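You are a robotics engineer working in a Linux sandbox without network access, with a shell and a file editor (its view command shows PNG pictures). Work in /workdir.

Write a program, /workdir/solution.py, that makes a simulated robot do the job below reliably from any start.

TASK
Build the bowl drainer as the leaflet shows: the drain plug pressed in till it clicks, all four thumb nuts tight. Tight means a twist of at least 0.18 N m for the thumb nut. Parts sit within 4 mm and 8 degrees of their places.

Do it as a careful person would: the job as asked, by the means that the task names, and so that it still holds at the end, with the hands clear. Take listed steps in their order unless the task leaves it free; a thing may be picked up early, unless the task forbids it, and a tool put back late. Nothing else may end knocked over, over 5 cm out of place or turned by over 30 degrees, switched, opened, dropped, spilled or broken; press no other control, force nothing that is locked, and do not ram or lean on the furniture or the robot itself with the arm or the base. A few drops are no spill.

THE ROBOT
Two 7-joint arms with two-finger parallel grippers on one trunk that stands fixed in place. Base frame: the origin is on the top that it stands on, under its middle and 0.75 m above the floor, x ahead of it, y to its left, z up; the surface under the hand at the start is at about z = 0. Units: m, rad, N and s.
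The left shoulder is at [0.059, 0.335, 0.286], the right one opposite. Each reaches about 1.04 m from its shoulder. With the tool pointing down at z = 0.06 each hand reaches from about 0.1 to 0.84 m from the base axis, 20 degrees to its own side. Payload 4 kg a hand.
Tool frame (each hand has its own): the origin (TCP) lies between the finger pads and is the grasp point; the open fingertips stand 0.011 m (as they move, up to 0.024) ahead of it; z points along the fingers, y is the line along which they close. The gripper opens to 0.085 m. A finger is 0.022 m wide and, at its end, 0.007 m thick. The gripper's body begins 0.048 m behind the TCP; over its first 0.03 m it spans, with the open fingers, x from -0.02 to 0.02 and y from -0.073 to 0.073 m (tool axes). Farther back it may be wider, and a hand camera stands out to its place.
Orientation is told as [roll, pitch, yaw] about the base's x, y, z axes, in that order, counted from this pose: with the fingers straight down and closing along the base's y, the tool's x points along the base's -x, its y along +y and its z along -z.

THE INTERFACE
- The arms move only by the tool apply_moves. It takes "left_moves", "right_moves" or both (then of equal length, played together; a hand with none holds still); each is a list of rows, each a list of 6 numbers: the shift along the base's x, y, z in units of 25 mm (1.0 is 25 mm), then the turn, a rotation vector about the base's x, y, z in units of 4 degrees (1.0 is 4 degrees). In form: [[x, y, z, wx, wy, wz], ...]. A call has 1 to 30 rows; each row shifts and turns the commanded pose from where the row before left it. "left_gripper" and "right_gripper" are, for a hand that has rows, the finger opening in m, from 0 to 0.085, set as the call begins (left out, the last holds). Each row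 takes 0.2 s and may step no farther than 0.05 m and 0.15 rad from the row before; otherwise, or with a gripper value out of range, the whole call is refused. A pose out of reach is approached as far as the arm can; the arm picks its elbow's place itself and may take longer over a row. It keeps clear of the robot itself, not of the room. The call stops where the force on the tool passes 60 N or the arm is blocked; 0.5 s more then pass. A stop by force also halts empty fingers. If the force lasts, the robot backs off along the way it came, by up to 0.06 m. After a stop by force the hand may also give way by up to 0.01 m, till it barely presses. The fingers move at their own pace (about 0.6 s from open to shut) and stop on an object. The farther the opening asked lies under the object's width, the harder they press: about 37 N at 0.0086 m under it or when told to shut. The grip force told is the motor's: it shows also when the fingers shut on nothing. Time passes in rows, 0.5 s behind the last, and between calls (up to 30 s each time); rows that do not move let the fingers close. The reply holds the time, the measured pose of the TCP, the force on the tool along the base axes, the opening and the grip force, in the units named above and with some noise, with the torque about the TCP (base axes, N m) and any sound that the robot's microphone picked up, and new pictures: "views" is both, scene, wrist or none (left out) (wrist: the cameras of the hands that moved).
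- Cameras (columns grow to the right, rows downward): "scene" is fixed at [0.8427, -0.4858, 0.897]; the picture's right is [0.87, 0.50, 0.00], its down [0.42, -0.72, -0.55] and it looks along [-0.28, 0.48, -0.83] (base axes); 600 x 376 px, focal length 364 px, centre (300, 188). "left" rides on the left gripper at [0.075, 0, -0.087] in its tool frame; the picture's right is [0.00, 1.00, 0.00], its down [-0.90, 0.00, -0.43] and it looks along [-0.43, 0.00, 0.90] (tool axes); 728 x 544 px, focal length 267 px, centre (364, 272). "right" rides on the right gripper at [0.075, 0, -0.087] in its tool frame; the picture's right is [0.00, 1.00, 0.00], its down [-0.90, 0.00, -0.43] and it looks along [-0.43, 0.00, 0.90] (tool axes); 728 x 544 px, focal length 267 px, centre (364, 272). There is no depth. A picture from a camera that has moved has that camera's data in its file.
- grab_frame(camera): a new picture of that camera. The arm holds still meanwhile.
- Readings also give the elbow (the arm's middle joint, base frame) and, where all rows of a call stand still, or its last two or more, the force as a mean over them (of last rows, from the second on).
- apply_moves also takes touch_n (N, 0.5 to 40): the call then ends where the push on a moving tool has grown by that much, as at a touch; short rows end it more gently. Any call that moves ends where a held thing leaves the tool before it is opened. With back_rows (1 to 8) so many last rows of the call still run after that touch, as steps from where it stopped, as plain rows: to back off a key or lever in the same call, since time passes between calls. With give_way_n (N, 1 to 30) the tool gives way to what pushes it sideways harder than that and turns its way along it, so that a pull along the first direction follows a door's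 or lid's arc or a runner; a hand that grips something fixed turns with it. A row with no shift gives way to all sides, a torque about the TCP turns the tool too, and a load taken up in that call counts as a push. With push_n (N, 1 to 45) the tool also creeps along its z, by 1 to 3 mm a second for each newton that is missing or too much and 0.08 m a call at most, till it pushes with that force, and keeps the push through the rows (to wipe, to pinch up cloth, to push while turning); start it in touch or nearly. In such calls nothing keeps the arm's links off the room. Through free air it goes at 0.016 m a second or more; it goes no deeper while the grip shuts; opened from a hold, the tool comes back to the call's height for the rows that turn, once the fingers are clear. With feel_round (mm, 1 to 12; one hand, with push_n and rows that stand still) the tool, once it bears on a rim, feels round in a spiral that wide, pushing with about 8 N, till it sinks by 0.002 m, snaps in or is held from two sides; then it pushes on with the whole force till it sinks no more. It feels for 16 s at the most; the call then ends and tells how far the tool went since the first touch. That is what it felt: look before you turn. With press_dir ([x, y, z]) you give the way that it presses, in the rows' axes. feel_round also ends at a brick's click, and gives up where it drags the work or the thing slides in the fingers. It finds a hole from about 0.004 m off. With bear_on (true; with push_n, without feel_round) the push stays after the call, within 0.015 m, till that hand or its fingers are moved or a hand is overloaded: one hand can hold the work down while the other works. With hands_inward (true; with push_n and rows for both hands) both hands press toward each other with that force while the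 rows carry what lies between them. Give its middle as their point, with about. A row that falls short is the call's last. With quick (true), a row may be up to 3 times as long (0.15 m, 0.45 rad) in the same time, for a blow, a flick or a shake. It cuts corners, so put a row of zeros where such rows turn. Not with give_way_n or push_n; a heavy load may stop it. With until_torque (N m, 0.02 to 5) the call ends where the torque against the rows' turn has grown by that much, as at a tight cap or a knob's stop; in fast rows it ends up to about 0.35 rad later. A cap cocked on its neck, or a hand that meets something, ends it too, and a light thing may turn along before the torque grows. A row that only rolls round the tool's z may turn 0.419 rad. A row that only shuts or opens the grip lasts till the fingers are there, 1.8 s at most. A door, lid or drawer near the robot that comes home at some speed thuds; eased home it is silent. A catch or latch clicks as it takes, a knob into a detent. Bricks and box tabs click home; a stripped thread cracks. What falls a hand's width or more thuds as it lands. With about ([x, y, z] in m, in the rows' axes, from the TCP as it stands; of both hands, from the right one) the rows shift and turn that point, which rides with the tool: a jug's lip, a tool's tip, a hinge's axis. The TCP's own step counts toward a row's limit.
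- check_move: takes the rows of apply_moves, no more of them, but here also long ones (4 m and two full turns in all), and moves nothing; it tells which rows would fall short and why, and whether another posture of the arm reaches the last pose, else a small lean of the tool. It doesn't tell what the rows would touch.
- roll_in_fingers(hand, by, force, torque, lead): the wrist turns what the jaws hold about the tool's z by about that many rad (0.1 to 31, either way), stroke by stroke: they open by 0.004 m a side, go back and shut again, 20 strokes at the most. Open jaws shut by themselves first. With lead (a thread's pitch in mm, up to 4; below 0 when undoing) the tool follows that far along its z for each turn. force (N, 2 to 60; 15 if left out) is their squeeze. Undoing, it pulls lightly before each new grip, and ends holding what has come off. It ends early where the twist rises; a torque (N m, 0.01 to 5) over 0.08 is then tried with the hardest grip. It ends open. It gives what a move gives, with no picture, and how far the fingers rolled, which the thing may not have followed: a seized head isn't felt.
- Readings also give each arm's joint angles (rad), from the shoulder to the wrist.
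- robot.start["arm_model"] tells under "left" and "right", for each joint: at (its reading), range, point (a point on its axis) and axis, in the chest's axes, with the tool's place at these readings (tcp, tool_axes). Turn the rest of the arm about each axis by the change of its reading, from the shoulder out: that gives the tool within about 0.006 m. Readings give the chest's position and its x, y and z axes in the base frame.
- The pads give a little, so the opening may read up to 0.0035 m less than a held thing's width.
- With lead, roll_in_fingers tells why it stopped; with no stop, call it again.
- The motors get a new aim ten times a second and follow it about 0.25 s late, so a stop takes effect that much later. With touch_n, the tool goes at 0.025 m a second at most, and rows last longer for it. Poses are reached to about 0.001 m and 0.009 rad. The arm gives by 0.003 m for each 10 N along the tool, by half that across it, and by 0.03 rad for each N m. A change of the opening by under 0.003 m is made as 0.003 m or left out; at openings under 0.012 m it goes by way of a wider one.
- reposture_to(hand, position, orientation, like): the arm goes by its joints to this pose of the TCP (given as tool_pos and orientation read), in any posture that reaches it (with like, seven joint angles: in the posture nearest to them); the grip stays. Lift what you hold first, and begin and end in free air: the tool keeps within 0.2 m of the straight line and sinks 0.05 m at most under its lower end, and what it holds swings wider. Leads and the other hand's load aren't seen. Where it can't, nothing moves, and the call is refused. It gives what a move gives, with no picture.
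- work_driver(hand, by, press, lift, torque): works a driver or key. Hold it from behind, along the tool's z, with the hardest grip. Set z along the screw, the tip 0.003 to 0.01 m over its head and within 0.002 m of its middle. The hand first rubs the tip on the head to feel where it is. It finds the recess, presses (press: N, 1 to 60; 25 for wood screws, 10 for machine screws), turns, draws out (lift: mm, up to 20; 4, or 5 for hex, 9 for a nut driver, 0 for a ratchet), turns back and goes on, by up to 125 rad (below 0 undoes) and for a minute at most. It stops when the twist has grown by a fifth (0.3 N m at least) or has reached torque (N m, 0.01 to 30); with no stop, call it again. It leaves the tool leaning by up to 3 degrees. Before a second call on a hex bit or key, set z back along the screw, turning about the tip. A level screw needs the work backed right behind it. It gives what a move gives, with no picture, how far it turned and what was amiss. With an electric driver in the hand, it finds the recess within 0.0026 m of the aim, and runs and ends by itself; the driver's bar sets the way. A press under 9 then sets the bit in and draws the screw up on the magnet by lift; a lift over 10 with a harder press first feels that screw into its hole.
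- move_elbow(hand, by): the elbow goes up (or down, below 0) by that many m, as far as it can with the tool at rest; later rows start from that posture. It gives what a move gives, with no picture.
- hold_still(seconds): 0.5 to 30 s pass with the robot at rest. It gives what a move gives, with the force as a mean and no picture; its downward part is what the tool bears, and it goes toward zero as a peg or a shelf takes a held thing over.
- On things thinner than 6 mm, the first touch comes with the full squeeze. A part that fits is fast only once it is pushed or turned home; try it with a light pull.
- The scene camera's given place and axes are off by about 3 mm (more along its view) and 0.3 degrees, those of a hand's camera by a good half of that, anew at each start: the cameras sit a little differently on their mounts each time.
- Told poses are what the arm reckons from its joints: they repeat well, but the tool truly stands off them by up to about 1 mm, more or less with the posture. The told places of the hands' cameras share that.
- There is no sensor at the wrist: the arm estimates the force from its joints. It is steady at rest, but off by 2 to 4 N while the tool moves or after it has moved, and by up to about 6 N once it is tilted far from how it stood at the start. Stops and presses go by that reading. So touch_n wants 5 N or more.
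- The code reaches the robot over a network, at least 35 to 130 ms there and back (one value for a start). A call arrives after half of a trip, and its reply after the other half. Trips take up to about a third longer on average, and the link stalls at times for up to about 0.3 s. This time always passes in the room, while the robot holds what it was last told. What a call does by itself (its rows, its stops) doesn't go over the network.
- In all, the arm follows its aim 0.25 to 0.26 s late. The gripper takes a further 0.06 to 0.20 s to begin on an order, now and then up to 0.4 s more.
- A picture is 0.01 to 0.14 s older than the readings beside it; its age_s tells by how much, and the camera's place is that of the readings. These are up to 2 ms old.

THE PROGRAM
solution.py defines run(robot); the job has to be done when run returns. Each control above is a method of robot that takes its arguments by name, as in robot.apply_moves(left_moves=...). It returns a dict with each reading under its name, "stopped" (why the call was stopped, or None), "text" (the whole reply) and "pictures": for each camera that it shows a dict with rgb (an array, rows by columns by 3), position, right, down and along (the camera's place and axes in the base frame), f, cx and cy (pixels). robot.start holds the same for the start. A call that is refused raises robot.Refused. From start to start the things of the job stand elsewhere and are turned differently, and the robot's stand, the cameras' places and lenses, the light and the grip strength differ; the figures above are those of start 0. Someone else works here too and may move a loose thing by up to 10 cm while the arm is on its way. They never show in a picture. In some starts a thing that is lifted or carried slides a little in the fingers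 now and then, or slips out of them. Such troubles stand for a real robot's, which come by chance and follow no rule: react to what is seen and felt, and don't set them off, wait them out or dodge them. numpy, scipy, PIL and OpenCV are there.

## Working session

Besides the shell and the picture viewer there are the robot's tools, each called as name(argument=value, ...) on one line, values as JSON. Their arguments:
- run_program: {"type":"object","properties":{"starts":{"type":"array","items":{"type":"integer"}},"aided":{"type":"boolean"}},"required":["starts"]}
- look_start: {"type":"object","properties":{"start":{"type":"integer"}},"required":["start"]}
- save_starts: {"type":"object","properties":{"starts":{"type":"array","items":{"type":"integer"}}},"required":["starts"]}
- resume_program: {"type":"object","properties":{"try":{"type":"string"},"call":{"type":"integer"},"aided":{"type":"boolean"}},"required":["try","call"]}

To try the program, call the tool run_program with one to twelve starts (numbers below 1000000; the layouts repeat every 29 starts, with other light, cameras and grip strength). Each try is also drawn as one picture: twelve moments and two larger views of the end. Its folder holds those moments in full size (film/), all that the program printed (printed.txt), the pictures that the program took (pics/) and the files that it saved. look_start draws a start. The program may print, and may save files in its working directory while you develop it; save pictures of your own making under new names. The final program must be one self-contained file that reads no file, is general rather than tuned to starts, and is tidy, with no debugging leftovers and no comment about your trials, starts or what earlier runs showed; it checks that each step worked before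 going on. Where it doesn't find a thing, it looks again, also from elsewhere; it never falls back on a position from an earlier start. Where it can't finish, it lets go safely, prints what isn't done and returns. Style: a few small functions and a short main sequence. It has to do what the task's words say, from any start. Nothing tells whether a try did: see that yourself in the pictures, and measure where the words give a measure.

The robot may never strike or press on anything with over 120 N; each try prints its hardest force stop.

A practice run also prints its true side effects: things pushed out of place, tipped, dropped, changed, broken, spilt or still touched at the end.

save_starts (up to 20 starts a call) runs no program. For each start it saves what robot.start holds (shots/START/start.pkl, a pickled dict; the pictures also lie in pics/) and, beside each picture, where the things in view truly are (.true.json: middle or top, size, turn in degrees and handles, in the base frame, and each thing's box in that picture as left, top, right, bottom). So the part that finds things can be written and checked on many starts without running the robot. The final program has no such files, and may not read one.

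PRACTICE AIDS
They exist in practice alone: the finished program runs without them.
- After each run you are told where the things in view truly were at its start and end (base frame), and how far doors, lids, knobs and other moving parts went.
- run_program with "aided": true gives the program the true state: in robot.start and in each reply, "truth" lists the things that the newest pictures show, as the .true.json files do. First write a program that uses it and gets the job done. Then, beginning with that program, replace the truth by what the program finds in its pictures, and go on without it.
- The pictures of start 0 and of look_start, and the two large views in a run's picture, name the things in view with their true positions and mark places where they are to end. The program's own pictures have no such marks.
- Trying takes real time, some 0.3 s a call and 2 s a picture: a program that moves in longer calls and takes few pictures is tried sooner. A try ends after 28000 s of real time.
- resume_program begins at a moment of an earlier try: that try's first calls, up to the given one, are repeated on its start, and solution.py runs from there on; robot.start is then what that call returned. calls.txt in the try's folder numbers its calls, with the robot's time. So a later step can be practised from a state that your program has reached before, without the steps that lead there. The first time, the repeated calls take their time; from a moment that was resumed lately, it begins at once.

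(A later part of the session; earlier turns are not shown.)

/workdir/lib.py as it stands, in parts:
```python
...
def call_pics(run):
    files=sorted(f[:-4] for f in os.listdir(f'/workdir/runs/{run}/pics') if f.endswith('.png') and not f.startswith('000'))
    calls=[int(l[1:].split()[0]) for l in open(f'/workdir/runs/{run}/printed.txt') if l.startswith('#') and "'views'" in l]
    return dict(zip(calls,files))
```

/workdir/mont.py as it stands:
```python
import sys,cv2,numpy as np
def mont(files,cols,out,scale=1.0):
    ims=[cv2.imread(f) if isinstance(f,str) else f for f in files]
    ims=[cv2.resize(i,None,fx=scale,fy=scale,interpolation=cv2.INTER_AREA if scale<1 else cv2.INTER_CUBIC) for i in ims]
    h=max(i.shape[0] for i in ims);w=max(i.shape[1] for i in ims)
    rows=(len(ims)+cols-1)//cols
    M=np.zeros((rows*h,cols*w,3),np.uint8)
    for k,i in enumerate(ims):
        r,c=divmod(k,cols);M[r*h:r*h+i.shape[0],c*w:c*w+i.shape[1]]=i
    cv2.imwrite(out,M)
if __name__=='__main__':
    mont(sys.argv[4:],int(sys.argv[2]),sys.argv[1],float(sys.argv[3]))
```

```bash
cd /workdir; cat src/f_kinds.py src/i_plan.py src/c_parts.py
```

```text
# ---------------------------------------------------------------- the kinds of parts

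X, Y = np.eye(3)[:2]
MAT = 6 * MM
Hold = collections.namedtuple("Hold", "tool width opening cost")


def holds(centre, closing, width, opening, leans, depths, cost=0.0):
    """Tool poses on an upright part (mm): leaning about the closing line, the tips so far past a point."""
    for lean, depth, side in itertools.product(sorted({*leans, *(-np.array(leans))}), depths, (1, -1)):
        ahead = rot(closing * np.radians(lean)) @ unit(closing * closing[2] - UP)
        origin = np.array(centre) * MM + ahead * (depth * MM - finger_tip(width * MM))
        tool = pose(origin, np.column_stack([np.cross(side * closing, ahead), side * closing, ahead]))
        foot_hidden = max(0.0, 0.3 - angle((tool @ CAMERA)[:3, 3], UP)) * 10
        yield Hold(tool, width * MM, opening * MM, cost + foot_hidden + abs(abs(lean) - leans[0]) / 20 + (depths[0] - depth) / 4)


class Kind:
    """A kind of part: its shape, how often that repeats round its axis, how it can lie and how it can be held.

    entry is how deep it goes into its seat, halfway how it is laid down where one move cannot set it upright.
    """

    def __init__(self, name, shape, repeats, leans, entry=0, fitting=(), righting=(), halfway=90, roll=0.0):
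        self.name, self.shape, self.repeats, self.entry = name, shape, repeats, entry * MM
        self.twins = [flat(yaw=2 * np.pi * k / repeats) for k in range(repeats)]
        self.holds = self.distinct(itertools.chain(*fitting))
        self.all_holds = self.holds + self.distinct(itertools.chain(*righting))
        *self.rests, self.halfway = (self.lying(lean, roll) for lean in (*leans, halfway))

    def lying(self, lean, roll):
        """The pose on the mat, over the origin, in which the part's axis leans by so many degrees."""
        turn = pose(rotation=rot(Y * np.radians(lean)) @ rot(UP * roll))
        x, y, _ = carry(turn, self.shape.middle)
        return shifted(turn, (-x, -y, MAT - carry(turn, self.shape.corners)[:, 2].min()))

    def distinct(self, ways):
        kept = []
        for hold in ways:
            if all(hold.opening != other.opening or np.abs(self.twins @ hold.tool - other.tool).max((1, 2)).min() > 1e-6 for other in kept):
                kept.append(hold)
        return kept

    def levelled(self, place):
        """The nearest pose in which the part lies on level ground."""
        rest = min(self.rests, key=lambda rest: abs(rest[2, 2] - place[2, 2]))
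        now = max((place[:3, :3] @ (rest @ twin)[2, :3] for twin in self.twins), key=lambda up: up[2])
        return turned(place, unit(np.cross(now, UP)) * angle(now, UP), carry(place, self.shape.middle))

    def lookalikes(self, place):
        """Other ways of lying on the same spot that look much like this one."""
        if self in (LEG, HOLDER):
            return [place @ pose(UP * self.shape.solids[0][1][:, 2].max(), np.diag([1.0, -1.0, -1.0]))]
        x, y, _ = carry(place, self.shape.middle)
        if self is RAIL:
            return [flat(x, y, 0, np.arctan2(-place[0, 1], place[1, 1])) @ rest for rest in self.rests]
        ways = [(0, 0), (0, np.pi / 8), (-1, 0)] + [(-2, yaw) for yaw in np.arange(8) * np.pi / 4]
        return [flat(x, y, 0, yaw) @ self.rests[k] for k, yaw in ways] if self in (PLUG, NUT) else []

    def oddness(self, place):
        """How much better a fit has to be where the part is tipped, or lies on its side or on its head."""
        tipped = (0.15 if self is PLUG and place[2, 2] > 0.5 else 0.03) * (twist(place, self.levelled(place)) > 0.04)
        on_head = {HOLDER: 0.13, NUT: 0.03}.get(self, 0.08)
        return tipped + (0.0 if self is LEG or place[2, 2] > 0.5 else 0.02 if place[2, 2] > -0.5 else on_head)


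FLATS, PLATE, FACES = rot(UP * np.pi / 8) @ Y, unit(Y - X), rot(Y * 1.57) @ X
TRAY = Kind("drip tray", tray(), 1, [0])
HOOP = Kind("wire hoop", hoop(), 2, [0, 94], 9,
            [holds((0, 0, 7.5), X, 13.9, 30, (0, 10, 20), (5, 3, 1)), holds((0, 0, 7.5), X, 13.9, 22, (0, 10), (5, 3), 1)],
            [holds((0, 0, 8), Y, 71.8, 85, (45, 30, 60), (1, -2, -4)), holds((0, 0, 7.3), FACES, 14.6, 28, (0, 25), (3, 0))], 94)
PLUG = Kind("drain plug", plug(), 8, [0, 93.6, 180], 8,
            [holds((0, 0, 15), Y, 28.6, 42, (0, 15, 30, 45, 60), (4, 2, -1))],
            [holds((0, 0, 15), Y, 28.6, 42, (90,), (4, 2)), holds((0, 0, 6.5), Y, 28.6, 42, (135,), (7.5, 5)),
             holds((0, 0, 10.4), FACES, 20.8, 34, (0, 22.5), (4,), 1)], 93.6)
HOLDER = Kind("spoon holder", holder(), 4, [0, 90, 180], 12,
              [holds((0, 0, 58), Y, 51.6, 70, (0, 10, 20), (10,))],
              [holds((0, 0, 58), Y, 51.6, 70, (45, 30, 60), (10,)), holds((0, 0, 35), Y, 51.6, 70, (45, 90, 135), (10,))])
DIVIDER = Kind("cross divider", divider(), 4, [0, 90], 67,
               [holds((12, 12, 75), PLATE, 3, 16, (0, 15), (5, 3))],
               [holds((13.5, 13.5, 55), PLATE, 3, 16, (45, 30, 60), (7, 4))])
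LEG = Kind("rack leg", leg(), 4, [90], 24,
           [holds((0, 0, height), Y, 13, opening, (45, 35, 55), (-1, -3), cost)
            for height, opening, cost in ((85, 30, 0), (100, 30, 0.5), (85, 20, 1.5), (105, 20, 2))],
           [holds((0, 0, height), Y, 13, 22, (90, 65, 115), (3, 0)) for height in (20, 60, 100)]
           + [holds((0, 0, 75), rot(UP * cant) @ Y, 15, 25, (90, 65, 115), (0, -2), 2) for cant in (-0.25, 0.25)]
           + [holds((0, 0, height), rot(UP * cant) @ Y, 14.5, 22, (lean,), (-2, -3.5), 1.5)
              for height, lean in ((100, 60), (22, 120)) for cant in (-0.16, 0.16)])
SHELF = Kind("wire shelf", shelf(), 2, [0], 34,
             [holds((x, y, 7), X, 47, 62, (0, 10, 20), (5, 3.5, 2), (x + abs(y)) / 15) for x in (0, 22) for y in (0, -20, 20)])
RAIL = Kind("side rail", rail(), 2, [0, 90], 23,
            [holds((0, y, 6.5), X, 14.5, opening, (0, 15, 30), (4, 2, 0, -2), cost)
             for y, opening, cost in ((0, 30, 0), (25, 30, 1.7), (0, 22, 1.5), (25, 22, 3))],
            [holds((0, y, 6.5), rot(Y * cant) @ X, 16.5, 25, (0, 20), (3, 1, -1, -2), 1 + 5 * cant) for y in (0, -30, 30) for cant in (0.2, 0.36)]
            + [holds((0, y, 6.45), FACES, 12.9, 24, (0, 20), (-2.5,), abs(y) / 20) for y in (0, -30, 30)], 38)
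RAIL.halfway = shifted(RAIL.halfway, UP * 5 * MM)  # let go on its edge with one finger on the mat, it tips onto its face
NUT = Kind("thumb nut", nut(), 8, [0, 40, 90, 180], 9,
           [holds(np.cross(line, UP) * aside + UP * 10, line, 25.2, opening, (0,), (4.5, 3, 1.5), cost)
            for line, aside, opening, cost in ((FLATS, 0, 40, 0), (FLATS, 5, 33, 2), (Y, 5, 33, 2.5))],
           [holds((0, 0, 10), FLATS, 25.2, opening, (25, 45, 65, 90), (4, 1.5, -1), cost) for opening, cost in ((40, 0), (33, 1.5))]
           + [holds((0, 0, 4.5), FLATS, 25.2, 36, (135,), (4, 2.5)), holds((0, 0, 8), FACES, 16, 28, (0,), (4,), 1)], 90, np.pi / 8)
KIT = {TRAY: 1, SHELF: 1, HOLDER: 1, HOOP: 3, LEG: 4, RAIL: 2, NUT: 4, DIVIDER: 1, PLUG: 1}


def seats(spots, height):
    return [flat(x * MM, y * MM, height * MM) for x, y in spots]


LEAFLET_STEPS = [(HOOP, seats(RIBS, 6)), (PLUG, seats([DRAIN], 10)), (HOLDER, seats([POCKET], 6)),
                 (DIVIDER, seats([POCKET], 9)), (LEG, seats(SOCKETS, 6)), (SHELF, seats([(-35, 0)], 127.2)),
                 (RAIL, seats([(70, 0), (-140, 0)], 138.4)), (NUT, seats(SOCKETS, 151.3))]


# ---------------------------------------------------------------- planning

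Move = collections.namedtuple("Move", "arm hold thing start goal seat")


def cheapest(options, appraise):
    """The best outcome of options that are listed with a least cost; appraising them is slow."""
    best = np.inf, None
    for option in sorted(options, key=lambda option: option[0]):
        if option[0] < best[0]:
            best = min(best, appraise(*option), key=lambda outcome: outcome[0])
    return best


def plan(bench, arms, starts, goals, ways):
    """The cost of the easiest move from one of the starts (part, pose) to one of the goals (seat, pose), and that move."""
    things = [thing for thing, _ in starts]
    kind = things[0].kind

    def stances(arm, hold, places):
        options = [(max(arm.strain(tool), arm.strain(shifted(tool, UP * (kind.entry + 0.03)))), label, place @ twin)
                   for label, place in places for twin in kind.twins for tool in [place @ twin @ hold.tool] if tool[2, 2] < -0.4]
        return [option for option in options if option[0] < np.inf]

    def appraise(_, arm, hold, takes, puts):
        release = hold._replace(opening=min(hold.opening, hold.width + 10 * MM))
        take_cost, take = cheapest(takes, lambda cost, thing, place: (cost + bench.crowding(hold, place, [thing]), (thing, place)))
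        if take is None:
            return np.inf, None
        put_cost, put = cheapest(puts, lambda cost, seat, place: (cost + bench.crowding(release, place, take[:1]), (place, seat)))
        return hold.cost + 0.3 * arm.at(arm.parking) + take_cost + put_cost, put and Move(arm, hold, *take, *put)

    options = []
    for arm, hold in itertools.product(arms, ways):
        takes = stances(arm, hold, starts)
        puts = takes and stances(arm, hold, goals)
        if puts:
            options.append((hold.cost + sum(min(stance[0] for stance in side) for side in (takes, puts)), arm, hold, takes, puts))
    return cheapest(options, appraise)


def best_way(bench, arms, starts, goals, rests, spots):
    """The cost of bringing a part to a seat, if need be laid down on the way as in these rests, and the first move."""
    kind = starts[0][0].kind
    best = plan(bench, arms, starts, goals, kind.holds)
    for depth, rest in enumerate(rests):
        for spot, yaw in itertools.product(spots, np.arange(8 // kind.repeats if rest[2, 2] > 0.999 else 8) * np.pi / 4):
            place = flat(*spot[:2], 0, heading(bench.mat) + yaw) @ rest
            if best[0] > 7 + 7 * depth and bench.clearance([(kind.shape, place)]) > 8 * MM:
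                cost, move = plan(bench, arms, starts, [(None, place)], kind.all_holds)
                if cost + 3 < best[0]:
                    onward, _ = best_way(bench, arms, [(move.thing, place)], goals, rests[:depth], spots[:3])
                    best = min(best, (cost + 3 + onward, move), key=lambda outcome: outcome[0])
    return best


def next_move(bench, arms, kind, free_seats):
    """A move that fits a loose part of this kind or, failing that, lays one where and how it is better taken."""
    starts = [(thing, thing.place) for thing in bench.loose(kind)]
    goals = [(seat, bench.tray.place @ seat) for seat in free_seats]
    cost, move = best_way(bench, arms, starts, goals, [kind.rests[0], kind.halfway], bench.free_spots(kind.shape)[:8])
    if move is None:
        for thing, _ in starts:
            thing.lose(thing.middle)
        raise Trouble(f"no way to take the {kind.name} to its place")
    log("plan", kind.name, round(cost, 2), move.arm.side, "relay" * (move.seat is None))
    return move

def finger_tip(gap):
    """How far the fingertips stand ahead of the tool's origin."""
    return np.sqrt(0.0575 ** 2 - (gap / 2 - 0.0055) ** 2) - 0.033


@functools.lru_cache(maxsize=None)
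def gripper(gap):
    """The hand at an opening of so many mm, in the tool's frame."""
    shape, half, tip = Shape(), gap / 2, finger_tip(gap * MM) / MM
    for side in (-1, 1):
        def plate(width, *outline):
            shape.solid([(x, side * (half + y), tip - z) for x in (-width / 2, width / 2) for y, z in outline], DARK)
        plate(22, (0, 0), (7, 0), (7, 38), (0, 38))
        plate(15, (7, 10), (12, 11), (14, 45), (7, 45))
        plate(27, (3, 40), (13, 38), (31, 51), (31, 62), (3, 52))
        plate(39, (2, 42), (13, 42), (20 - half, 77 + tip), (7 - half, 77 + tip))
        plate(27, (20, 52), (31, 52), (58 - 0.7 * half, 88 + tip), (44 - 0.7 * half, 88 + tip))
    shape.solid(block(30, 36, -70, -48), DARK).solid(ring(76, -62, sides=8) + ring(94, -95, sides=8), DARK)
    return shape.done(5)


def wrist():
    """The wrist and its camera, in the tool's frame."""
    return Shape().solid(ring(100, -95, sides=8) + ring(122, -130, sides=8) + ring(122, -350, sides=8), DARK).solid(
        block(66, 46, -125, -76, 62), DARK).done(8)


def finger_marks():
    """The bright strips and the dark holes on the open fingers, which show how the camera sits."""
    shape = Shape().solid(block(1, 1, -200, -199), DARK, False)
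    for side in (-1, 1):
        strip = [(11, side * y, z) for y, z in ((44.11, -26.06), (44.11, 8.62), (49.56, 8.62), (49.56, -26.06))]
        shape.outline(strip[::side], (1, 0, 0), HOLE)
        for y, z in ((29.56, -57.66), (23.96, -64.22)):
            shape.outline([(19.5, side * y + a, z + b) for a, b, _ in ring(2.23, 0, sides=12)], (1, 0, 0), HOLE)
    return shape.done(1.5)


SOCKETS = [(x, y) for x in (70, -140) for y in (64, -64)]
RIBS = [(-87, 0), (-35, 0), (17, 0)]
POCKET, DRAIN = (123, 35), (123, -45)


def tray():
    shape = Shape().solid(block(319, 169, 0, 6), LIGHT, False)
    for side in (-1, 1):
        shape.solid(block(320, 4, 0, 15.6, 0, side * 83), LIGHT).solid(block(4, 162, 0, 15.6, side * 158), LIGHT)
        shape.solid(block(59, 3.2, 6, 18, POCKET[0], POCKET[1] + side * 27.9), LIGHT)
        shape.solid(block(3.2, 52.6, 6, 18, POCKET[0] + side * 27.9, POCKET[1]), LIGHT)
    for spot in SOCKETS:
        shape.solid(block(24, 24, 6, 30, *spot), LIGHT).outline(rect(13.2, 13.2, 30, *spot), UP, HOLE)
    for spot in RIBS:
        shape.solid(rect(6, 28, 6, *spot) + rect(4.5, 27, 15, *spot), LIGHT)
    shape.solid(ring(30, 6, *DRAIN) + ring(30, 18, *DRAIN), LIGHT).outline(ring(20, 18, *DRAIN), UP, HOLE)
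    shape.done().walls = shape.solids[1:]  # things may lie on its floor
    return shape


def hoop():
    half = [(0, 30, 14.6)] + [(0, 14.6 + 15.4 * np.cos(a), 50.9 + 15.4 * np.sin(a)) for a in np.arange(4) * np.pi / 6]
    path = half + [(0, -y, z) for _, y, z in half[::-1]]
    return Shape().solid(block(13.8, 71.8, 0, 14.6), TEAL).wire(path, 3.6, (1, 0, 0), LIGHT).done()


def plug():
    return Shape().solid(ring(29, 8) + ring(27.4, 20.8), DARK).solid(ring(17, 0) + ring(18.8, 8), DARK).done()


def holder():
    return Shape().solid(block(51.6, 51.6, 0, 69.5), TEAL).outline(rect(45.8, 45.8, 69.5), UP, LIGHT).done()


def divider():
    shape, plate = Shape(), rect(52.8, 3, 0) + block(60.8, 3, 8, 65.5) + rect(24.3, 3, 83.7)
    for yaw in (-np.pi / 4, np.pi / 4):
        shape.solid(carry(flat(yaw=yaw), plate), LIGHT)
    return shape.done()


def leg():
    shape = Shape().solid(block(13.2, 13.2, 8.5, 119.8), LIGHT).solid(block(13, 13, 0, 8.5), LIGHT)
    return shape.wire([(0, 0, 119.8), (0, 0, 149)], 4.9, (1, 0, 0), STEEL).solid(ring(3, 149) + ring(3, 154), STEEL, False).done()


def shelf():
    shape = Shape()
    for y in (-64, 64):
        shape.solid(block(224.6, 15.2, 0, 11.3, 0, y), LIGHT).bore(7, 0, 11.3, 105, y).bore(7, 0, 11.3, -105, y)
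    for x in np.arange(-4, 5) * 22:
        shape.wire([(x, -56.4, 7), (x, 56.4, 7)], 2.9, (1, 0, 0), LIGHT)
    return shape.done(3)


def rail():
    return Shape().solid(block(14.5, 145, 0, 12.9), LIGHT).bore(7.4, 0, 12.9, 0, 64).bore(7.4, 0, 12.9, 0, -64).done()


def nut():
    star = [point for k in range(8) for point in carry(flat(yaw=k * np.pi / 4), [
        (12.8, -0.85, 3.8), (12.8, 0.85, 3.8), (10.74, 4.45, 3.8)])]
    shape = Shape().solid(ring(23.2, 3.8) + ring(23.2, 16), TEAL, False).prism(star, 12.2, TEAL)
    shape.solid(ring(14.4, 0) + ring(14.4, 3.8), TEAL).bore(6.4, 0, 16).done(2)
    shape.worth[shape.colour == HOLE] *= 3  # where the hole shows tells best how the nut lies
    return shape


def mat():
    return Shape().solid(block(880, 320, 0, 6), DARK).done(6)
```

```bash
cd /workdir; cat lib.py | head -80; cat z_odd2.py; grep -nE "Once|Stopp|find|DROP|drop|gone" runs/013_start13/printed.txt | cut -c1-260 | head -70
```

```text
import os,sys
os.environ['OMP_NUM_THREADS']='1';os.environ['OPENBLAS_NUM_THREADS']='1'
import glob
exec(compile(''.join(open(f).read() for f in sorted(glob.glob('/workdir/src/[a-z]_*.py'))),'/workdir/all.py','exec'))
open('/workdir/all.py','w').write(''.join(open(f).read() for f in sorted(glob.glob('/workdir/src/[a-z]_*.py'))))
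cv2.setNumThreads(1)
from dev import *
from mont import mont
def draw(v,items,scale=2,gamma=1):
    im=cv2.resize((255*(v.image[:,:,::-1].clip(0,255)/255)**gamma).astype('u1'),None,fx=scale,fy=scale,interpolation=cv2.INTER_CUBIC)
    for sh,T in items:
        e=v.edges(sh,T,[(m,U) for m,U in items if U is not T],3000)
        for p in e.pixels: cv2.circle(im,tuple(((p+.5)*scale*8-4).astype(int)),5,(0,0,255),-1,shift=3)
    return im
def start_views(st):
    S=start(st);V=[View(S['pictures']['scene'],told_place(S['pictures']['scene']))]
    M=finger_marks();M.middle=CAMERA[:3,3]
    for side in('left','right'):
        p=S['pictures'][side];tool=pose(S[side+'_tool_pos'],told_place(p)[:3,:3]@CAMERA[:3,:3].T)
        P,q=fit(M,np.eye(4),[View(p,CAMERA)],spread(2.5,.15))
        V.append(View(p,tool@inverse(P)@CAMERA,tool,S[side+'_finger_gap']))
    return V
def log(*a): print(*a)
_mounts={}
def run_view(run,name,gap=.085):
    side=name.split('_')[1]
    if (run,side) not in _mounts: _mounts[run,side]=Arm.calibrate(load_pic(f'/workdir/runs/{run}/pics/000_{side}.png'))
    p=load_pic(f'/workdir/runs/{run}/pics/{name}.png');tool=told_place(p)@inverse(CAMERA)
    return View(p,tool@_mounts[run,side],tool,gap)
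def zoom(v,items,point,r=55,scale=5,gamma=.55):
    im=draw(v,items,scale,gamma);x,y=(v.project(np.array(point))[0]*scale).astype(int);R=r*scale
    return cv2.copyMakeBorder(im,R,R,R,R,cv2.BORDER_CONSTANT)[y:y+2*R,x:x+2*R]
import re
def call_pics(run):
    files=sorted(f[:-4] for f in os.listdir(f'/workdir/runs/{run}/pics') if f.endswith('.png') and not f.startswith('000'))
    calls=[int(l[1:].split()[0]) for l in open(f'/workdir/runs/{run}/printed.txt') if l.startswith('#') and "'views'" in l]
    return dict(zip(calls,files))


ONLY = [None]
_loose = Bench.loose
Bench.loose = lambda self, kind: [t for t in _loose(self, kind) if ONLY[0] in (None, t)]
def upset(w, kind, rest, nxt=None):
    w.search(kind)
    bench = w.bench; best = np.inf, None
    starts = [(t, t.place) for t in bench.loose(kind)]
    for spot, yaw in itertools.product(bench.free_spots(kind.shape)[:6], (0.3, 1.1, 2.0, 2.9, 3.6, 4.4, 5.2, 6.0)):
        place = flat(*spot[:2], 0, yaw) @ rest
        if best[0] > (5 if nxt is None else 8) and bench.clearance([(kind.shape, place)]) > 8 * MM:
            c, m = plan(bench, w.arms, starts, [(None, place)], kind.all_holds)
            if m and kind is RAIL and bench.clearance([(s, shifted(m.goal @ m.hold.tool, -UP * 0.012)) for s in (gripper(30), WRIST)], [m.thing]) < 0.004: continue
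            if m and nxt is not None: c += 0.7 * plan(bench, w.arms, [(m.thing, place)], [(None, flat(*sp[:2], 0, a) @ nxt) for sp in bench.free_spots(kind.shape)[:3] for a in np.arange(8) * 0.79], kind.all_holds)[0]
            best = min(best, (c, m), key=lambda o: o[0])
    move = best[1]
    print("===== upset", kind.name, round(rest[2, 2], 2), best[0], "real %.0f" % (time.time() - REC["t0"]), "call", w.robot.n)
    if move is None: raise Stuck("DEV no upset")
    ONLY[0] = move.thing
    w.take(move); w.set_down(move.arm, move.goal)
    move.thing.place = bench.grounded(kind.shape, kind.levelled(move.thing.place))
    return True
def recover(w, kind, seats, fit_it):
    print("===== recover", kind.name, "real %.0f" % (time.time() - REC["t0"]), "call", w.robot.n)
    w.search(kind)
    move = next_move(w.bench, w.arms, kind, w.bench.empty_seats(kind, seats))
    print("   hold", np.degrees(angle(move.hold.tool[:3, 2], -UP)).round(), move.hold.tool[:3, 3] / MM, move.hold.width, "from", np.degrees(angle(move.start[:3, 2], UP)).round(), "to", np.degrees(angle(move.goal[:3, 2], UP)).round())
    w.take(move)
    if move.seat is None:
        w.set_down(move.arm, move.goal)
        move.thing.place = w.bench.grounded(kind.shape, kind.levelled(move.thing.place))
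        return False
    if fit_it: w.mount(move)
    else: w.set_down(move.arm, move.start)
    return True
LIMIT = 2900
def drop(w, kind, seats, rows, tilt):
    print("===== drop", kind.name, rows, tilt, "real %.0f" % (time.time() - REC["t0"]), "call", w.robot.n)
    w.search(kind)
    move = next_move(w.bench, w.arms, kind, w.bench.empty_seats(kind, seats)); ONLY[0] = move.thing
    w.take(move); arm = move.arm
    if tilt:
        options = [flat(*spot[:2], 0.04, yaw) @ pose(rotation=rot(Y * tilt)) @ inverse(arm.held) for spot in w.bench.free_spots(HOLDER.shape)[:3] for yaw in np.arange(12) * np.pi / 6]
        w.travel(arm, min(options, key=arm.strain)); path = []
    else:
        goal = move.goal @ inverse(arm.held); goal = arm.within_reach(at_height(goal, max(goal[2, 3], w.bench.clear_height(arm, goal))))
        way = w.way_over(arm, goal)
        path = between(arm.tool, way[0], 0.02) + [tool for a, b in zip(way, way[1:]) for tool in between(a, b, 0.047)]
        arm.follow(path[:rows])
    thing, arm.load = arm.load, None
    arm.follow(path[rows:rows + 2], gap=arm.grip + 0.02, rest=2)
    thing.lose(arm.tool[:3, 3])
    if tilt: w.withdraw(arm)
    return True
def _run(robot):
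    w = Worker(robot); w.persist(3, w.survey); places = dict(LEAFLET_STEPS)
    first = abs(abs(heading(w.bench.mat)) - np.pi / 2) < 0.3
    tests = [(HOOP, (0, 0.6), 1), (HOOP, (5, 0), 1), (HOOP, (7, 0), 1), (PLUG, (7, 0), 1), (HOLDER, (6, 0), 1), (DIVIDER, (5, 0), 1), (LEG, (7, 0), 1), (LEG, (10, 0), 1)] if first else [
             (NUT, [2, 3], 0), (HOOP, (0, -0.6), 1), (NUT, (6, 0), 0), (NUT, (5, 0), 0), (PLUG, [1, 2], 1), (NUT, (0, 1.0), 0), (HOOP, (9, 0), 1), (DIVIDER, (8, 0), 0), (HOLDER, [1, 2], 1)]
    for kind, how, fit_it in tests:
        ONLY[0] = None
        try:
            if type(how) is tuple: w.persist(3, drop, w, kind, places[kind], *how)
            else:
                for k in how: w.persist(3, upset, w, kind, kind.rests[k], kind.rests[how[-1]] if k != how[-1] else None)
                ONLY[0].lose(ONLY[0].middle)
            w.persist(7, recover, w, kind, places[kind], fit_it)
            print("DEV DONE", kind.name)
        except Stuck as e: print("DEV STUCK", kind.name, e)
        except SystemError: raise
        except Exception: print(traceback.format_exc())
    w.persist(3, w.park)

_search = Worker.search
def search(w, kind):
    n = w.robot.n; la = w.look_at
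    def look(*a):
        if w.robot.n > n + 24: raise Stuck('DEV long search')
        return la(*a)
    w.look_at = look
    try: _search(w, kind)
    except Stuck:
        for t in w.bench.missing(kind): w.bench.things.remove(t)
        raise
    finally: del w.look_at
Worker.search = search
30:   find drip tray [(0.69, [411, -50, 21], 0), (0.49, [411, -119, 21], 0)]
31:   find wire shelf [(0.82, [401, -359, 13], 0), (0.67, [400, -337, 13], 0), (0.67, [401, -381, 13], 0), (0.63, [399, -315, 13], 0), (0.6, [402, -403, 13], 0), (0.5, [385, -382, 13], 0), (0.63, [400, -337, 14], 1)]
32:   find spoon holder [(0.83, [508, 180, 41], 0)]
33:   find wire hoop [(0.78, [366, 205, 40], 0), (0.82, [366, 155, 40], 0), (0.81, [366, 255, 40], 0)]
34:   find rack leg [(0.85, [543, -177, 12], 90), (0.8, [591, -177, 12], 90), (0.85, [543, -177, 12], 90), (0.8, [571, -382, 12], 90), (0.43, [544, 25, 13], 90), (0.51, [543, 16, 12], 90), (0.5, [592, 15, 12], 90), (0.53, [591, 28, 12], 90), (0.55, [592, 16, 1
35:   find side rail [(0.86, [592, 20, 12], 0), (0.82, [544, 20, 12], 0), (0.37, [306, 223, 8], 83), (0.33, [306, 278, 8], 97), (0.45, [545, 63, 12], 0), (0.42, [269, 82, 7], 90), (0.42, [269, 82, 7], 90), (0.33, [305, 174, 8], 96), (0.34, [305, 308, 8], 95)]
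36:   find thumb nut [(0.79, [499, 305, 14], 0), (0.74, [524, 381, 14], 0), (0.4, [460, 392, 18], 69), (0.72, [638, 76, 11], 40), (0.41, [463, 397, 11], 148), (0.61, [462, 395, 12], 44)]
37:   find cross divider [(0.59, [622, 248, 47], 0), (0.31, [283, 103, 44], 13)]
38:   find drain plug [(0.75, [616, 330, 15], 0), (0.34, [326, -108, 27], 94), (0.31, [326, -40, 22], 94), (0.33, [326, -86, 27], 94), (0.31, [637, 258, 21], 94)]
39:   find thumb nut [(0.4, [460, 392, 18], 69), (0.41, [463, 397, 11], 148), (0.61, [462, 395, 12], 44), (0.59, [462, 396, 11], 44)]
40:   find cross divider [(0.59, [622, 248, 47], 0), (0.31, [283, 103, 44], 13)]
61:===== drop wire hoop 0 0.6 real 223 call 29
77:   find wire hoop [(0.88, [596, 154, 40], 0)]
101:===== drop wire hoop 5 0 real 353 call 53
114:   find wire hoop []
117:   find wire hoop [(0.34, [425, 188, 39], 0), (0.34, [425, 188, 39], 0)]
120:   find wire hoop [(0.33, [376, 76, 26], 94), (0.34, [368, 75, 16], 94)]
123:   find wire hoop [(0.33, [641, 290, 34], 0)]
126:   find wire hoop [(0.32, [638, 46, 45], 15)]
129:   find wire hoop [(0.37, [340, 97, 47], 16)]
132:   find wire hoop [(0.44, [338, 81, 38], 13), (0.4, [337, -28, 38], 18), (0.38, [337, -36, 39], 16)]
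135:   find wire hoop []
138:   find wire hoop [(0.31, [641, 349, 34], 0)]
141:   find wire hoop [(0.37, [503, -97, 40], 0), (0.31, [370, 71, 12], 89), (0.37, [503, -97, 40], 0)]
144:   find wire hoop []
147:   find wire hoop [(0.3, [640, -44, 34], 0), (0.33, [639, -142, 34], 0), (0.31, [639, -119, 34], 0)]
150:   find wire hoop [(0.48, [373, 73, 28], 97)]
152:===== drop wire hoop 7 0 real 539 call 86
165:   find wire hoop [(0.34, [617, 190, 40], 6)]
168:   find wire hoop []
171:   find wire hoop [(0.31, [375, 77, 24], 91), (0.33, [377, 77, 23], 91)]
174:   find wire hoop [(0.39, [638, 296, 40], 6), (0.3, [640, 303, 34], 0)]
177:   find wire hoop [(0.39, [641, 288, 34], 0), (0.35, [641, 219, 34], 0), (0.34, [641, 249, 34], 0)]
180:   find wire hoop [(0.56, [341, 76, 41], 8)]
183:   find wire hoop [(0.32, [639, -162, 34], 0), (0.33, [639, -145, 34], 0), (0.34, [639, -127, 34], 0), (0.33, [639, -111, 34], 0), (0.3, [639, -41, 34], 0), (0.3, [639, -37, 34], 0), (0.31, [640, -99, 40], 2)]
186:   find wire hoop [(0.32, [639, -164, 34], 0), (0.32, [639, -145, 34], 0), (0.32, [640, -100, 40], 2), (0.31, [640, -93, 40], 2), (0.32, [373, 74, 25], 95)]
189:   find wire hoop []
192:   find wire hoop [(0.3, [608, 380, 40], 0)]
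195:   find wire hoop []
198:   find wire hoop [(0.5, [337, -125, 40], 12), (0.41, [337, -114, 40], 14), (0.54, [337, -103, 40], 12), (0.5, [372, 70, 31], 93), (0.34, [339, -76, 46], 12)]
201:   find wire hoop []
203:===== drop drain plug 7 0 real 717 call 119
217:   find drain plug [(0.67, [535, 266, 20], 94), (0.67, [535, 266, 20], 94), (0.32, [492, 92, 26], 83)]
224:   find drain plug [(0.47, [535, 265, 20], 94), (0.33, [617, 179, 20], 94), (0.47, [535, 265, 20], 94)]
244:===== drop spoon holder 6 0 real 830 call 143
258:   find spoon holder [(0.81, [378, 182, 32], 90), (0.8, [379, 182, 32], 90), (0.33, [380, 177, 41], 180), (0.34, [379, 177, 41], 180)]
307:===== drop cross divider 5 0 real 1002 call 180
320:   find cross divider [(0.73, [499, 237, 30], 90), (0.36, [328, 120, 54], 18), (0.35, [293, 119, 28], 90)]
363:===== drop rack leg 7 0 real 1142 call 214
384:   find rack leg [(0.88, [594, -159, 13], 90), (0.88, [594, -159, 13], 90), (0.54, [604, -131, 13], 90), (0.44, [611, -111, 13], 90), (0.32, [636, -43, 13], 90)]
415:===== drop rack leg 10 0 real 1288 call 250
430:   find rack leg [(0.33, [638, -96, 11], 90), (0.35, [638, 130, 13], 90)]
433:   find rack leg [(0.33, [640, -93, 9], 90), (0.31, [640, -156, 9], 90), (0.31, [639, -164, 9], 90), (0.77, [569, 10, 24], 90), (0.32, [640, -165, 9], 90)]
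```

```bash
cd /workdir; cat src/e_find.py src/d_view.py
```

```text
# ---------------------------------------------------------------- finding things

class Evidence:
    """What several pictures show at each height over a patch of the table, laid out as maps."""

    def __init__(self, views, known, frame, size, cell=2 * MM):
        self.views = [(view, view.without(known, view.gain)) for view in views]
        self.frame, self.cell, self.levels = frame, cell, {}
        self.counts = np.round(np.array(size) / cell).astype(int)
        self.corner = -np.array(size) / 2

    def level(self, height):
        """Maps at a height (mm): edges facing eight ways, then teal and bright."""
        if height not in self.levels:
            maps, weights = np.zeros((10, *self.counts[::-1]), np.float32), 0.15
            grid = np.array([[self.cell, 0, self.corner[0]], [0, self.cell, self.corner[1]], [0, 0, height * MM], [0, 0, 1]])
            for view, unknown in self.views:
                lens = np.array([[view.focal, 0, view.centre[0]], [0, view.focal, view.centre[1]], [0, 0, 1]])
                warp = lens @ (view.back @ self.frame)[:3] @ grid
                depth = warp[2] @ np.stack(np.broadcast_arrays(*np.ogrid[:self.counts[1], :self.counts[0]][::-1], 1), 1)
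                image, free = (cv2.warpPerspective(source, warp, tuple(self.counts), flags=cv2.WARP_INVERSE_MAP | cv2.INTER_LINEAR)
                               for source in (view.image, unknown))
                weight = (free * (depth > 0.03) / (0.5 + (depth / 0.4) ** 2)).astype(np.float32)
                maps += weight * self.features(image, view.gain)
                weights = weights + weight
            self.levels[height] = (maps / weights * 255).astype(np.uint8)
        return self.levels[height]

    @staticmethod
    def features(image, gain):
        grey = image @ np.float32([0.45, 0.35, 0.2])
        dx, dy = (cv2.Sobel(grey, cv2.CV_32F, *way) / (4 * (2 + 0.035 * grey)) for way in ((1, 0), (0, 1)))
        power = dx * dx + dy * dy + 1e-6
        strength = 1 / (power + (2.0 / gain) ** 2) / power ** 2
        maps = []
        for way in np.arange(8) * np.pi / 8:
            across = (np.float32(np.cos(way)) * dx + np.float32(np.sin(way)) * dy) ** 2
            maps.append(across * across * across * strength)
        ratio = (grey + 3) / (cv2.blur(grey, (25, 25)) + 3)
        return np.array(maps + [tealness(image), np.clip(ratio * 2 - 1.2, 0, 1)])

    def candidates(self, shape, rest, turn, count, allowed=None):
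        """The likeliest poses of a shape that lies as in rest, turned about the vertical by up to turn."""
        points, ways, tops, colours = template(shape, rest)
        step = min(np.radians(15), 2.2 * self.cell / np.linalg.norm(points[:, :2], axis=1).max())
        margin = int(np.abs(points[:, :2]).max() * 1.5 / self.cell) + 2
        heights = (np.round(np.r_[points[:, 2], tops[:, 2]] / (4 * MM)) * 4 + 2).astype(int)
        padded = {h: np.pad(self.level(h), ((0, 0), (margin, margin), (margin, margin))) for h in set(heights)}
        best, best_yaw = np.zeros(self.counts[::-1], np.uint16), np.zeros(self.counts[::-1], np.float32)
        for yaw in np.linspace(0, turn, int(np.ceil(turn / step)), endpoint=False):
            cells = np.round(carry(flat(yaw=yaw), np.vstack([points, tops]))[:, :2] / self.cell).astype(int) + margin
            layers = np.r_[np.round((ways + yaw) / (np.pi / 8)).astype(int) % 8, 8 + colours]
            score = np.zeros_like(best)
            for (x, y), height, layer in zip(cells, heights, layers):
                score += padded[height][layer, y:y + best.shape[0], x:x + best.shape[1]]
            best_yaw[score > best] = yaw
            best = np.maximum(best, score)
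        if allowed:
            rows, columns = np.indices(best.shape)
            best *= allowed(carry(self.frame, np.dstack([self.corner + np.dstack([columns, rows]) * self.cell, 0 * rows])))
        rows, columns = np.nonzero(best == cv2.dilate(best, np.ones((9, 9), np.uint8)))
        order = np.argsort(-best[rows, columns].astype(int))[:count]
        return [(best[y, x] / 255 / len(heights),
                 self.frame @ flat(*(self.corner + np.array([x, y]) * self.cell), 0, best_yaw[y, x]) @ rest)
                for y, x in zip(rows[order], columns[order])]


def template(shape, rest, count=48):
    """A shape from above: edge points with the ways they face, and points on its top with their colours."""
    eye = carry(inverse(rest), UP * 10)
    left, right = (shape.left @ rest[2, :3]), (shape.right @ rest[2, :3])
    along = shape.along @ rest[:3, :3].T
    good = (np.maximum(left, right) > 0.1) & ((np.minimum(left, right) < 0.1) | shape.sharp) & (np.abs(along[:, 2]) < 0.8)
    good &= ~shape.hides(shape.points, eye) & (shape.colour != STEEL)
    shares = np.cumsum(shape.worth * good)
    chosen = np.searchsorted(shares, (np.arange(count) + 0.5) / count * shares[-1])
    points = carry(rest, shape.points[chosen])
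    inside = shape.points[chosen] - 2.5 * MM * np.where((left < right)[chosen, None], shape.left[chosen], shape.right[chosen])
    colour = shape.solids[0][2]
    painted = np.flatnonzero((shape.colour[chosen] == colour) & (colour != DARK) & (shape.clearance(inside) < 0.5 * MM))[::2]
    ways = np.arctan2(along[chosen, 1], along[chosen, 0]) + np.pi / 2
    return points, ways, carry(rest, inside[painted]), np.full(len(painted), int(colour == LIGHT))


# ---------------------------------------------------------------- seeing

CAMERA = pose((0.0751, 0, -0.0873), np.array([[0, -0.90251, -0.43067], [1, 0, 0], [0, -0.43067, 0.90251]]))
SWELL = 0.5  # px by which blur and glare may make an outline look wider or narrower


def told_place(picture):
    axes = np.column_stack([picture["right"], picture["down"], picture["along"]])
    return pose(picture["position"], Rotation.from_matrix(axes).as_matrix())


def tealness(colours):
    return np.clip((colours[..., 1] - colours[..., 0]) / (colours[..., 1] + 8) * 4 - 0.8, 0, 1)


class View:
    """One picture, with the camera's place and the parts of it that the own hand leaves free."""

    def __init__(self, picture, frame, tool=None, gap=None):
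        self.frame, self.back, self.tool = frame, inverse(frame), tool
        self.focal, self.centre = picture["f"], np.array([picture["cx"], picture["cy"]]) - 0.5
        self.image = cv2.GaussianBlur(np.asarray(picture["rgb"], np.float32), (0, 0), 0.6)
        self.size, self.gain = np.array(self.image.shape[1::-1]), 1
        self.free = np.zeros(self.image.shape[:2], np.uint8)
        self.free[2:-2, 2:-2] = 1
        if tool is not None:
            self.free = self.without([(gripper(round(gap / MM)), tool)], 2)

    def softened(self):
        """The same view, smoother and more sensitive, so that faint edges stand out of the grain."""
        view = copy.copy(self)
        view.image, view.gain = cv2.GaussianBlur(self.image, (0, 0), 1.1), 3
        return view

    def suited_to(self, shape):
        return self.softened if (shape.colour == DARK).all() else self

    def project(self, points):
        local = carry(self.back, points)
        depth = np.maximum(local[..., 2], 0.005)
        return local[..., :2] / depth[..., None] * self.focal + self.centre, depth

    def without(self, bodies, margin):
        """The free part of the picture, less what these placed shapes cover."""
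        free = self.free.copy()
        for shape, place in bodies:
            for _, corners, _ in shape.walls:
                outline = cv2.convexHull(self.project(carry(place, corners))[0].round().astype(np.int32))
                cv2.fillConvexPoly(free, outline, 0)
                cv2.polylines(free, [outline], True, 0, 2 * margin)
        return free

    def shows(self, shape, place):
        """The share of a shape that lies in the free part of the picture."""
        return self.pick(self.free, self.project(carry(place, shape.points[::7]))[0]).mean()

    def pick(self, table, pixels):
        """The table's entries at these pixels; those outside the picture get its border's."""
        spots = np.clip(pixels + 0.5, 0, self.size - 1).astype(np.int32)
        return table[spots[..., 1], spots[..., 0]]

    def sample(self, pixels):
        return cv2.remap(self.image, pixels.astype(np.float32), None, cv2.INTER_LINEAR, borderMode=cv2.BORDER_REPLICATE)

    def edges(self, shape, place, others=(), most=400):
        """The edge points of a shape that this picture would show."""
        eye = self.frame[:3, 3]
        own_eye = carry(inverse(place), eye)
        rays = unit(own_eye - shape.points)
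        left, right = (shape.left * rays).sum(1), (shape.right * rays).sum(1)
        rim = left * right < 0
        shown = np.flatnonzero(rim | shape.sharp & (np.minimum(left, right) > 0.12))
        pixels, _ = self.project(carry(place, shape.points[shown]))
        shown = shown[self.pick(self.free, pixels) > 0]
        shown = shown[np.unique(np.linspace(0, len(shown) - 1, min(len(shown), int(1.5 * most))).astype(int))]
        shown = shown[~shape.hides(shape.points[shown], own_eye)]
        for other, where in in_the_way(others, carry(place, shape.middle), shape.radius, eye):
            back = inverse(where)
            shown = shown[~other.hides(carry(back @ place, shape.points[shown]), carry(back, eye))]
        return Edges(self.suited_to(shape), shape, place, shown, rim[shown])


def in_the_way(bodies, middle, radius, eye):
    """Those placed shapes that may stand between a ball and the eye."""
    for shape, place in bodies:
        offset, ray = carry(place, shape.middle) - middle, eye - middle
        if np.linalg.norm(offset - np.clip(offset @ ray / (ray @ ray), 0, 1) * ray) < radius + shape.radius:
            yield shape, place


class Edges:
    """Edge points in one picture, with the way out of the shape across each."""

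    def __init__(self, view, shape, place, shown, rim):
        points, along, colour = shape.points[shown], shape.along[shown], shape.colour[shown]
        outward = np.where((colour == HOLE)[:, None], np.cross(along, shape.left[shown]),
                           shape.left[shown] + shape.right[shown])
        self.view, self.colour, self.rim = view, colour, rim
        self.points = carry(place, points)
        self.pixels, self.depth = view.project(self.points)
        step = view.project(carry(place, points + along * MM))[0] - self.pixels
        out = view.project(carry(place, points + outward * 0.1 * MM))[0] - self.pixels
        self.tangent = unit(step)
        self.normal = self.tangent[:, ::-1] * [1, -1]
        self.normal *= np.where((self.normal * out).sum(1, keepdims=True) < 0, -1, 1)
        self.weight = np.clip(np.linalg.norm(step, axis=1) * self.depth / (view.focal * MM), 0, 1)
        self.weight *= np.where(rim | (colour == HOLE), 1.0, 0.5) * shape.worth[shown]

    def slopes(self, about):
        """How far each point moves across its edge (px) with a shift, and a turn about a point."""
        frame = self.view.frame
        lean = (self.normal * (self.pixels - self.view.centre)).sum(1, keepdims=True)
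        shift = (self.view.focal * self.normal @ frame[:3, :2].T - lean * frame[:3, 2]) / self.depth[:, None]
        return np.hstack([shift, np.cross(self.points - about, shift)])

    def contrast(self, reach):
        """The picture's contrast across each edge, at whole pixels from -reach to reach."""
        line = self.pixels[:, None] + np.arange(-reach - 1, reach + 2)[:, None] * self.normal[:, None]
        colours = sum(self.view.sample(line + side * self.tangent[:, None]) for side in (-1.2, 0, 1.2)) / 3
        fall = colours[:, :-2] - colours[:, 2:]
        strength = np.sqrt((fall ** 2).mean(2))
        wrong = np.where((self.colour == HOLE)[:, None], fall.sum(2) > 0,
                         (self.rim & (self.colour == TEAL))[:, None] & (fall[..., 1] - fall[..., 0] < 0.5))
        level = (2.0 + 0.035 * cv2.blur(colours[:, 1:-1].mean(2), (4 * self.view.gain - 3, 1))) / self.view.gain
        return np.where(wrong, 0.15, 1) * strength / level * self.view.pick(self.view.free, line[:, 1:-1])

    def painted(self):
        """Whether the picture has the shape's colour just inside each point of its outline."""
        inner, outer = self.view.sample(self.pixels[:, None] + np.array([[-2.0], [2.5]]) * self.normal[:, None]).swapaxes(0, 1)
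        ratio, teal = (inner.mean(1) + 4) / (outer.mean(1) + 4), tealness(inner) > 0.2
        return ~self.rim | np.select([self.colour == TEAL, self.colour == LIGHT, self.colour == DARK],
                                     [teal, (ratio > 0.5) & ~teal, (ratio < 1.2) & ~teal], True)

    def match(self, reach):
        """The offset (px) of the picture's edge that best goes with each point, and the trust in it."""
        span = int(np.ceil(2 * reach)) + 1
        contrast = self.contrast(span)
        before, here, after = contrast[:, :-2], contrast[:, 1:-1], contrast[:, 2:]
        offsets = np.arange(1 - span, span) + 0.5 * (after - before) / np.maximum(2 * here - before - after, 1e-6)
        trust = np.where((here >= before) & (here > after), here ** 2 / (here ** 2 + 1.5 ** 2), 0)
        trust *= np.exp(-0.5 * (offsets / reach) ** 2)
        best = np.arange(len(trust)), trust.argmax(1)
        return np.where(trust[best] > 0, offsets[best], 0), trust[best]


def nudged(place, change, about):
    return shifted(turned(place, change[3:], about), change[:3])


def spread(shift, turn, frame=None):
    """A matrix whose columns are the likely errors of a pose: mm and degrees, in a frame's axes."""
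    sizes = np.diag(np.r_[np.broadcast_to(shift, 3) * MM, np.radians(np.broadcast_to(turn, 3))])
    return sizes if frame is None else np.kron(np.eye(2), frame[:3, :3]) @ sizes


def best_change(sets, about, errors, rng):
    """Searches the changes of a pose, in units of its likely errors, for the best lie on the pictures' edges."""
    slopes = np.vstack([edges.slopes(about) for edges in sets]) @ errors
    weight = np.concatenate([edges.weight for edges in sets]).astype(np.float32)
    reach = int(np.clip(3 * np.median(np.linalg.norm(slopes, axis=1)), 4, 40))
    contrast = np.vstack([edges.contrast(reach) for edges in sets])
    worth = (contrast ** 2 / (contrast ** 2 + 2.5 ** 2)).astype(np.float32)
    worth = np.pad(worth, ((0, 0), (1, 1)), constant_values=worth.mean())
    rows = np.arange(len(worth)) * worth.shape[1]
    tries = rng.normal(size=(1200, 6))
    for size in (0.4, 0.2, 0.1, 0.05, 0):
        table = cv2.GaussianBlur(worth, (0, 1), max(0.3, size * reach / 6), borderType=cv2.BORDER_REPLICATE).ravel()
        spots = np.clip((tries @ slopes.T).astype(np.float32) + (reach + 1.5), 0, 2 * reach + 2).astype(np.int32)
        score = table[spots + rows] @ weight / weight.sum() - 0.002 * (tries ** 2).sum(1)
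        best = tries[np.argsort(-score)[:20]]
        tries = np.vstack([best, np.repeat(best, 20, 0) + size * rng.normal(size=(400, 6))])
    return best[0]


def quality_of(fitted):
    return fitted[1]


def fit(shape, guess, views, errors, others=(), search=True, about=None):
    """The pose near a guess in which a shape's edges lie on those of the pictures, and how well they do."""
    place, total, rng, quality = guess, np.zeros(6), np.random.default_rng(0), 0.0
    about = carry(guess, shape.middle) if about is None else about
    for reach in [0, 0][:2 * search] + [2.0, 1.5, 1.2, 1.0]:
        most = (500 if reach else 250) // len(views) + 30
        sets = [edges for edges in (view.edges(shape, place, others, most) for view in views) if len(edges.rim)]
        if sum(len(edges.rim) for edges in sets) < 12:
            return place, 0.0
        if reach:
            slopes = np.vstack([np.c_[edges.slopes(about) @ errors, SWELL * edges.rim] for edges in sets])
            weight = np.concatenate([edges.weight for edges in sets])
            offsets, trust = np.hstack([edges.match(reach) for edges in sets])
            quality = trust * np.concatenate([edges.painted() for edges in sets]) @ weight / weight.sum()
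            weighted = slopes.T * trust * weight * min(1.0, 100 / weight.sum()) * 2
            total += np.linalg.solve(weighted @ slopes + np.eye(7), weighted @ offsets - np.r_[total, 0])[:6]
        else:
            size = 0.35 if total.any() else 1.0
            total += size * best_change(sets, about, errors * size, rng)
        place = nudged(guess, errors @ total, about)
    return place, quality
```

```bash
cd /workdir; sed -n 101,116p runs/013_start13/printed.txt | cut -c1-250; sed -n 152,168p runs/013_start13/printed.txt | cut -c1-250; cat > t36.py <<'E'
from lib import *
run='013_start13'
cp=call_pics(run)
print({k:v for k,v in cp.items() if 50<k<125})
E
python3 t36.py
```

```text
===== drop wire hoop 5 0 real 353 call 53
   plan wire hoop 2.45 left 
#54 t155.2 [0.7+4.0s] apply {'left_moves': 10, 'left_gripper': 0.085}   @ p[370, 206, 120] q[0.44, 0.44, 0.16, 2.0, -0.16, 0.87, -0.18] sw4 lee186
#55 t156.3 [0.0+3.1s] apply {'left_moves': 3, 'views': 'wrist'}   @ p[369, 205, 115] q[0.45, 0.46, 0.16, 2.01, -0.16, 0.86, -0.18] sw4 lee185
   relocate wire hoop q0.77 d[ 0.6 -0.3 -0. ] r[-0.  -0.   0.1] err [-0.3 -0.1 -0.1] tilt 0/0
#56 t157.7 [0.1+1.3s] apply {'left_moves': 1, 'left_gripper': 0.022}   @ p[371, 204, 115] q[0.45, 0.46, 0.16, 2.0, -0.16, 0.87, -0.19] sw4 lee185
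#57 t161.9 [0.0+5.0s] apply {'left_moves': 18, 'touch_n': 9}   @ p[371, 205, 35] q[0.41, 0.64, 0.12, 2.06, -0.21, 0.62, -0.13] sw3 lee180
#58 t163.0 [0.0+4.3s] apply {'left_moves': 1, 'left_gripper': 0.0049}   @ p[371, 205, 35] q[0.41, 0.64, 0.12, 2.06, -0.21, 0.62, -0.13] sw3 lee180
#59 t164.8 [0.1+4.2s] apply {'left_moves': 5}   @ p[447, 195, 123] q[0.42, 0.57, 0.18, 1.74, -0.17, 1.01, -0.16] sw5 lee182
#60 t166.1 [0.0+2.8s] apply {'left_moves': 4, 'left_gripper': 0.0341}   @ p[521, 185, 122] q[0.38, 0.71, 0.18, 1.46, -0.18, 1.15, -0.14] sw6 lee179
===== recover wire hoop real 379 call 60
#61 t168.1 [0.1+2.2s] apply {'left_moves': 3, 'left_gripper': 0.085}   @ p[482, 185, 151] q[0.47, 0.5, 0.21, 1.75, -0.12, 0.9, -0.21] sw5 lee184
#62 t169.3 [0.0+3.0s] apply {'left_moves': 3, 'views': 'wrist'}   @ p[483, 185, 149] q[0.47, 0.5, 0.21, 1.75, -0.12, 0.9, -0.21] sw5 lee184
   find wire hoop []
#63 t171.3 [0.8+2.0s] apply {'left_moves': 3, 'left_gripper': 0.085}   @ p[454, 231, 150] q[0.39, 0.42, 0.21, 1.89, -0.12, 0.84, -0.12] sw5 lee188
#64 t172.5 [0.0+3.0s] apply {'left_moves': 3, 'views': 'wrist'}   @ p[453, 230, 150] q[0.4, 0.42, 0.21, 1.89, -0.11, 0.84, -0.14] sw5 lee188
===== drop wire hoop 7 0 real 539 call 86
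   plan wire hoop 1.41 left 
#87 t255.0 [4.1+5.2s] apply {'left_moves': 9, 'left_gripper': 0.085}   @ p[369, 256, 120] q[0.4, 0.43, 0.29, 2.05, -0.21, 0.87, -0.05] sw7 lee189
#88 t256.6 [0.0+3.9s] apply {'left_moves': 5, 'views': 'wrist'}   @ p[370, 255, 63] q[0.37, 0.56, 0.25, 2.1, -0.26, 0.69, -0.0] sw7 lee185
   relocate wire hoop q0.65 d[ 0.8 -0.2  0.5] r[ 0.  -0.  -0.1] err [-0.1 -0.1  0.4] tilt 0/0
#89 t258.0 [0.1+1.6s] apply {'left_moves': 1, 'left_gripper': 0.03}   @ p[370, 255, 63] q[0.37, 0.56, 0.24, 2.1, -0.26, 0.69, 0.0] sw7 lee185
#90 t260.0 [0.0+2.3s] apply {'left_moves': 7, 'touch_n': 9}   @ p[371, 255, 35] q[0.36, 0.63, 0.24, 2.11, -0.31, 0.61, 0.05] sw7 lee183
#91 t261.2 [0.0+2.2s] apply {'left_moves': 1, 'left_gripper': 0.0049}   @ p[371, 255, 35] q[0.36, 0.63, 0.24, 2.11, -0.31, 0.61, 0.05] sw7 lee183
#92 t264.1 [0.2+5.8s] apply {'left_moves': 7}   @ p[514, 198, 123] q[0.42, 0.7, 0.28, 1.51, -0.24, 1.14, -0.12] sw10 lee180
#93 t265.4 [0.0+3.1s] apply {'left_moves': 4, 'left_gripper': 0.0341}   @ p[562, 153, 122] q[0.44, 0.82, 0.26, 1.26, -0.26, 1.26, -0.18] sw10 lee174
===== recover wire hoop real 564 call 93
#94 t267.8 [0.1+2.7s] apply {'left_moves': 3, 'left_gripper': 0.085}   @ p[524, 152, 150] q[0.55, 0.6, 0.29, 1.57, -0.19, 0.99, -0.21] sw9 lee180
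#95 t269.0 [0.0+2.8s] apply {'left_moves': 3, 'views': 'wrist'}   @ p[523, 153, 150] q[0.54, 0.6, 0.29, 1.58, -0.19, 0.99, -0.2] sw9 lee180
   find wire hoop [(0.34, [617, 190, 40], 6)]
#96 t271.8 [1.2+2.6s] apply {'left_moves': 4, 'left_gripper': 0.085}   @ p[584, 90, 150] q[0.58, 0.77, 0.3, 1.24, -0.23, 1.17, -0.27] sw12 lee171
#97 t273.0 [0.0+4.5s] apply {'left_moves': 3, 'views': 'wrist'}   @ p[583, 91, 151] q[0.58, 0.76, 0.3, 1.26, -0.23, 1.15, -0.26] sw12 lee172
   find wire hoop []
{52: '067_left', 53: '068_left', 55: '071_left', 62: '079_left', 64: '082_left', 66: '084_left', 68: '087_left', 70: '089_left', 72: '092_left', 74: '094_left', 76: '097_left', 78: '099_left', 80: '102_left', 82: '104_left', 84: '107_left', 86: '109_left', 88: '112_left', 95: '119_left', 97: '122_left', 99: '124_left', 101: '127_left', 103: '129_left', 105: '131_left', 107: '134_left', 109: '136_left', 111: '139_left', 113: '141_left', 115: '143_left', 117: '145_left', 119: '148_left', 122: '151_left'}
```

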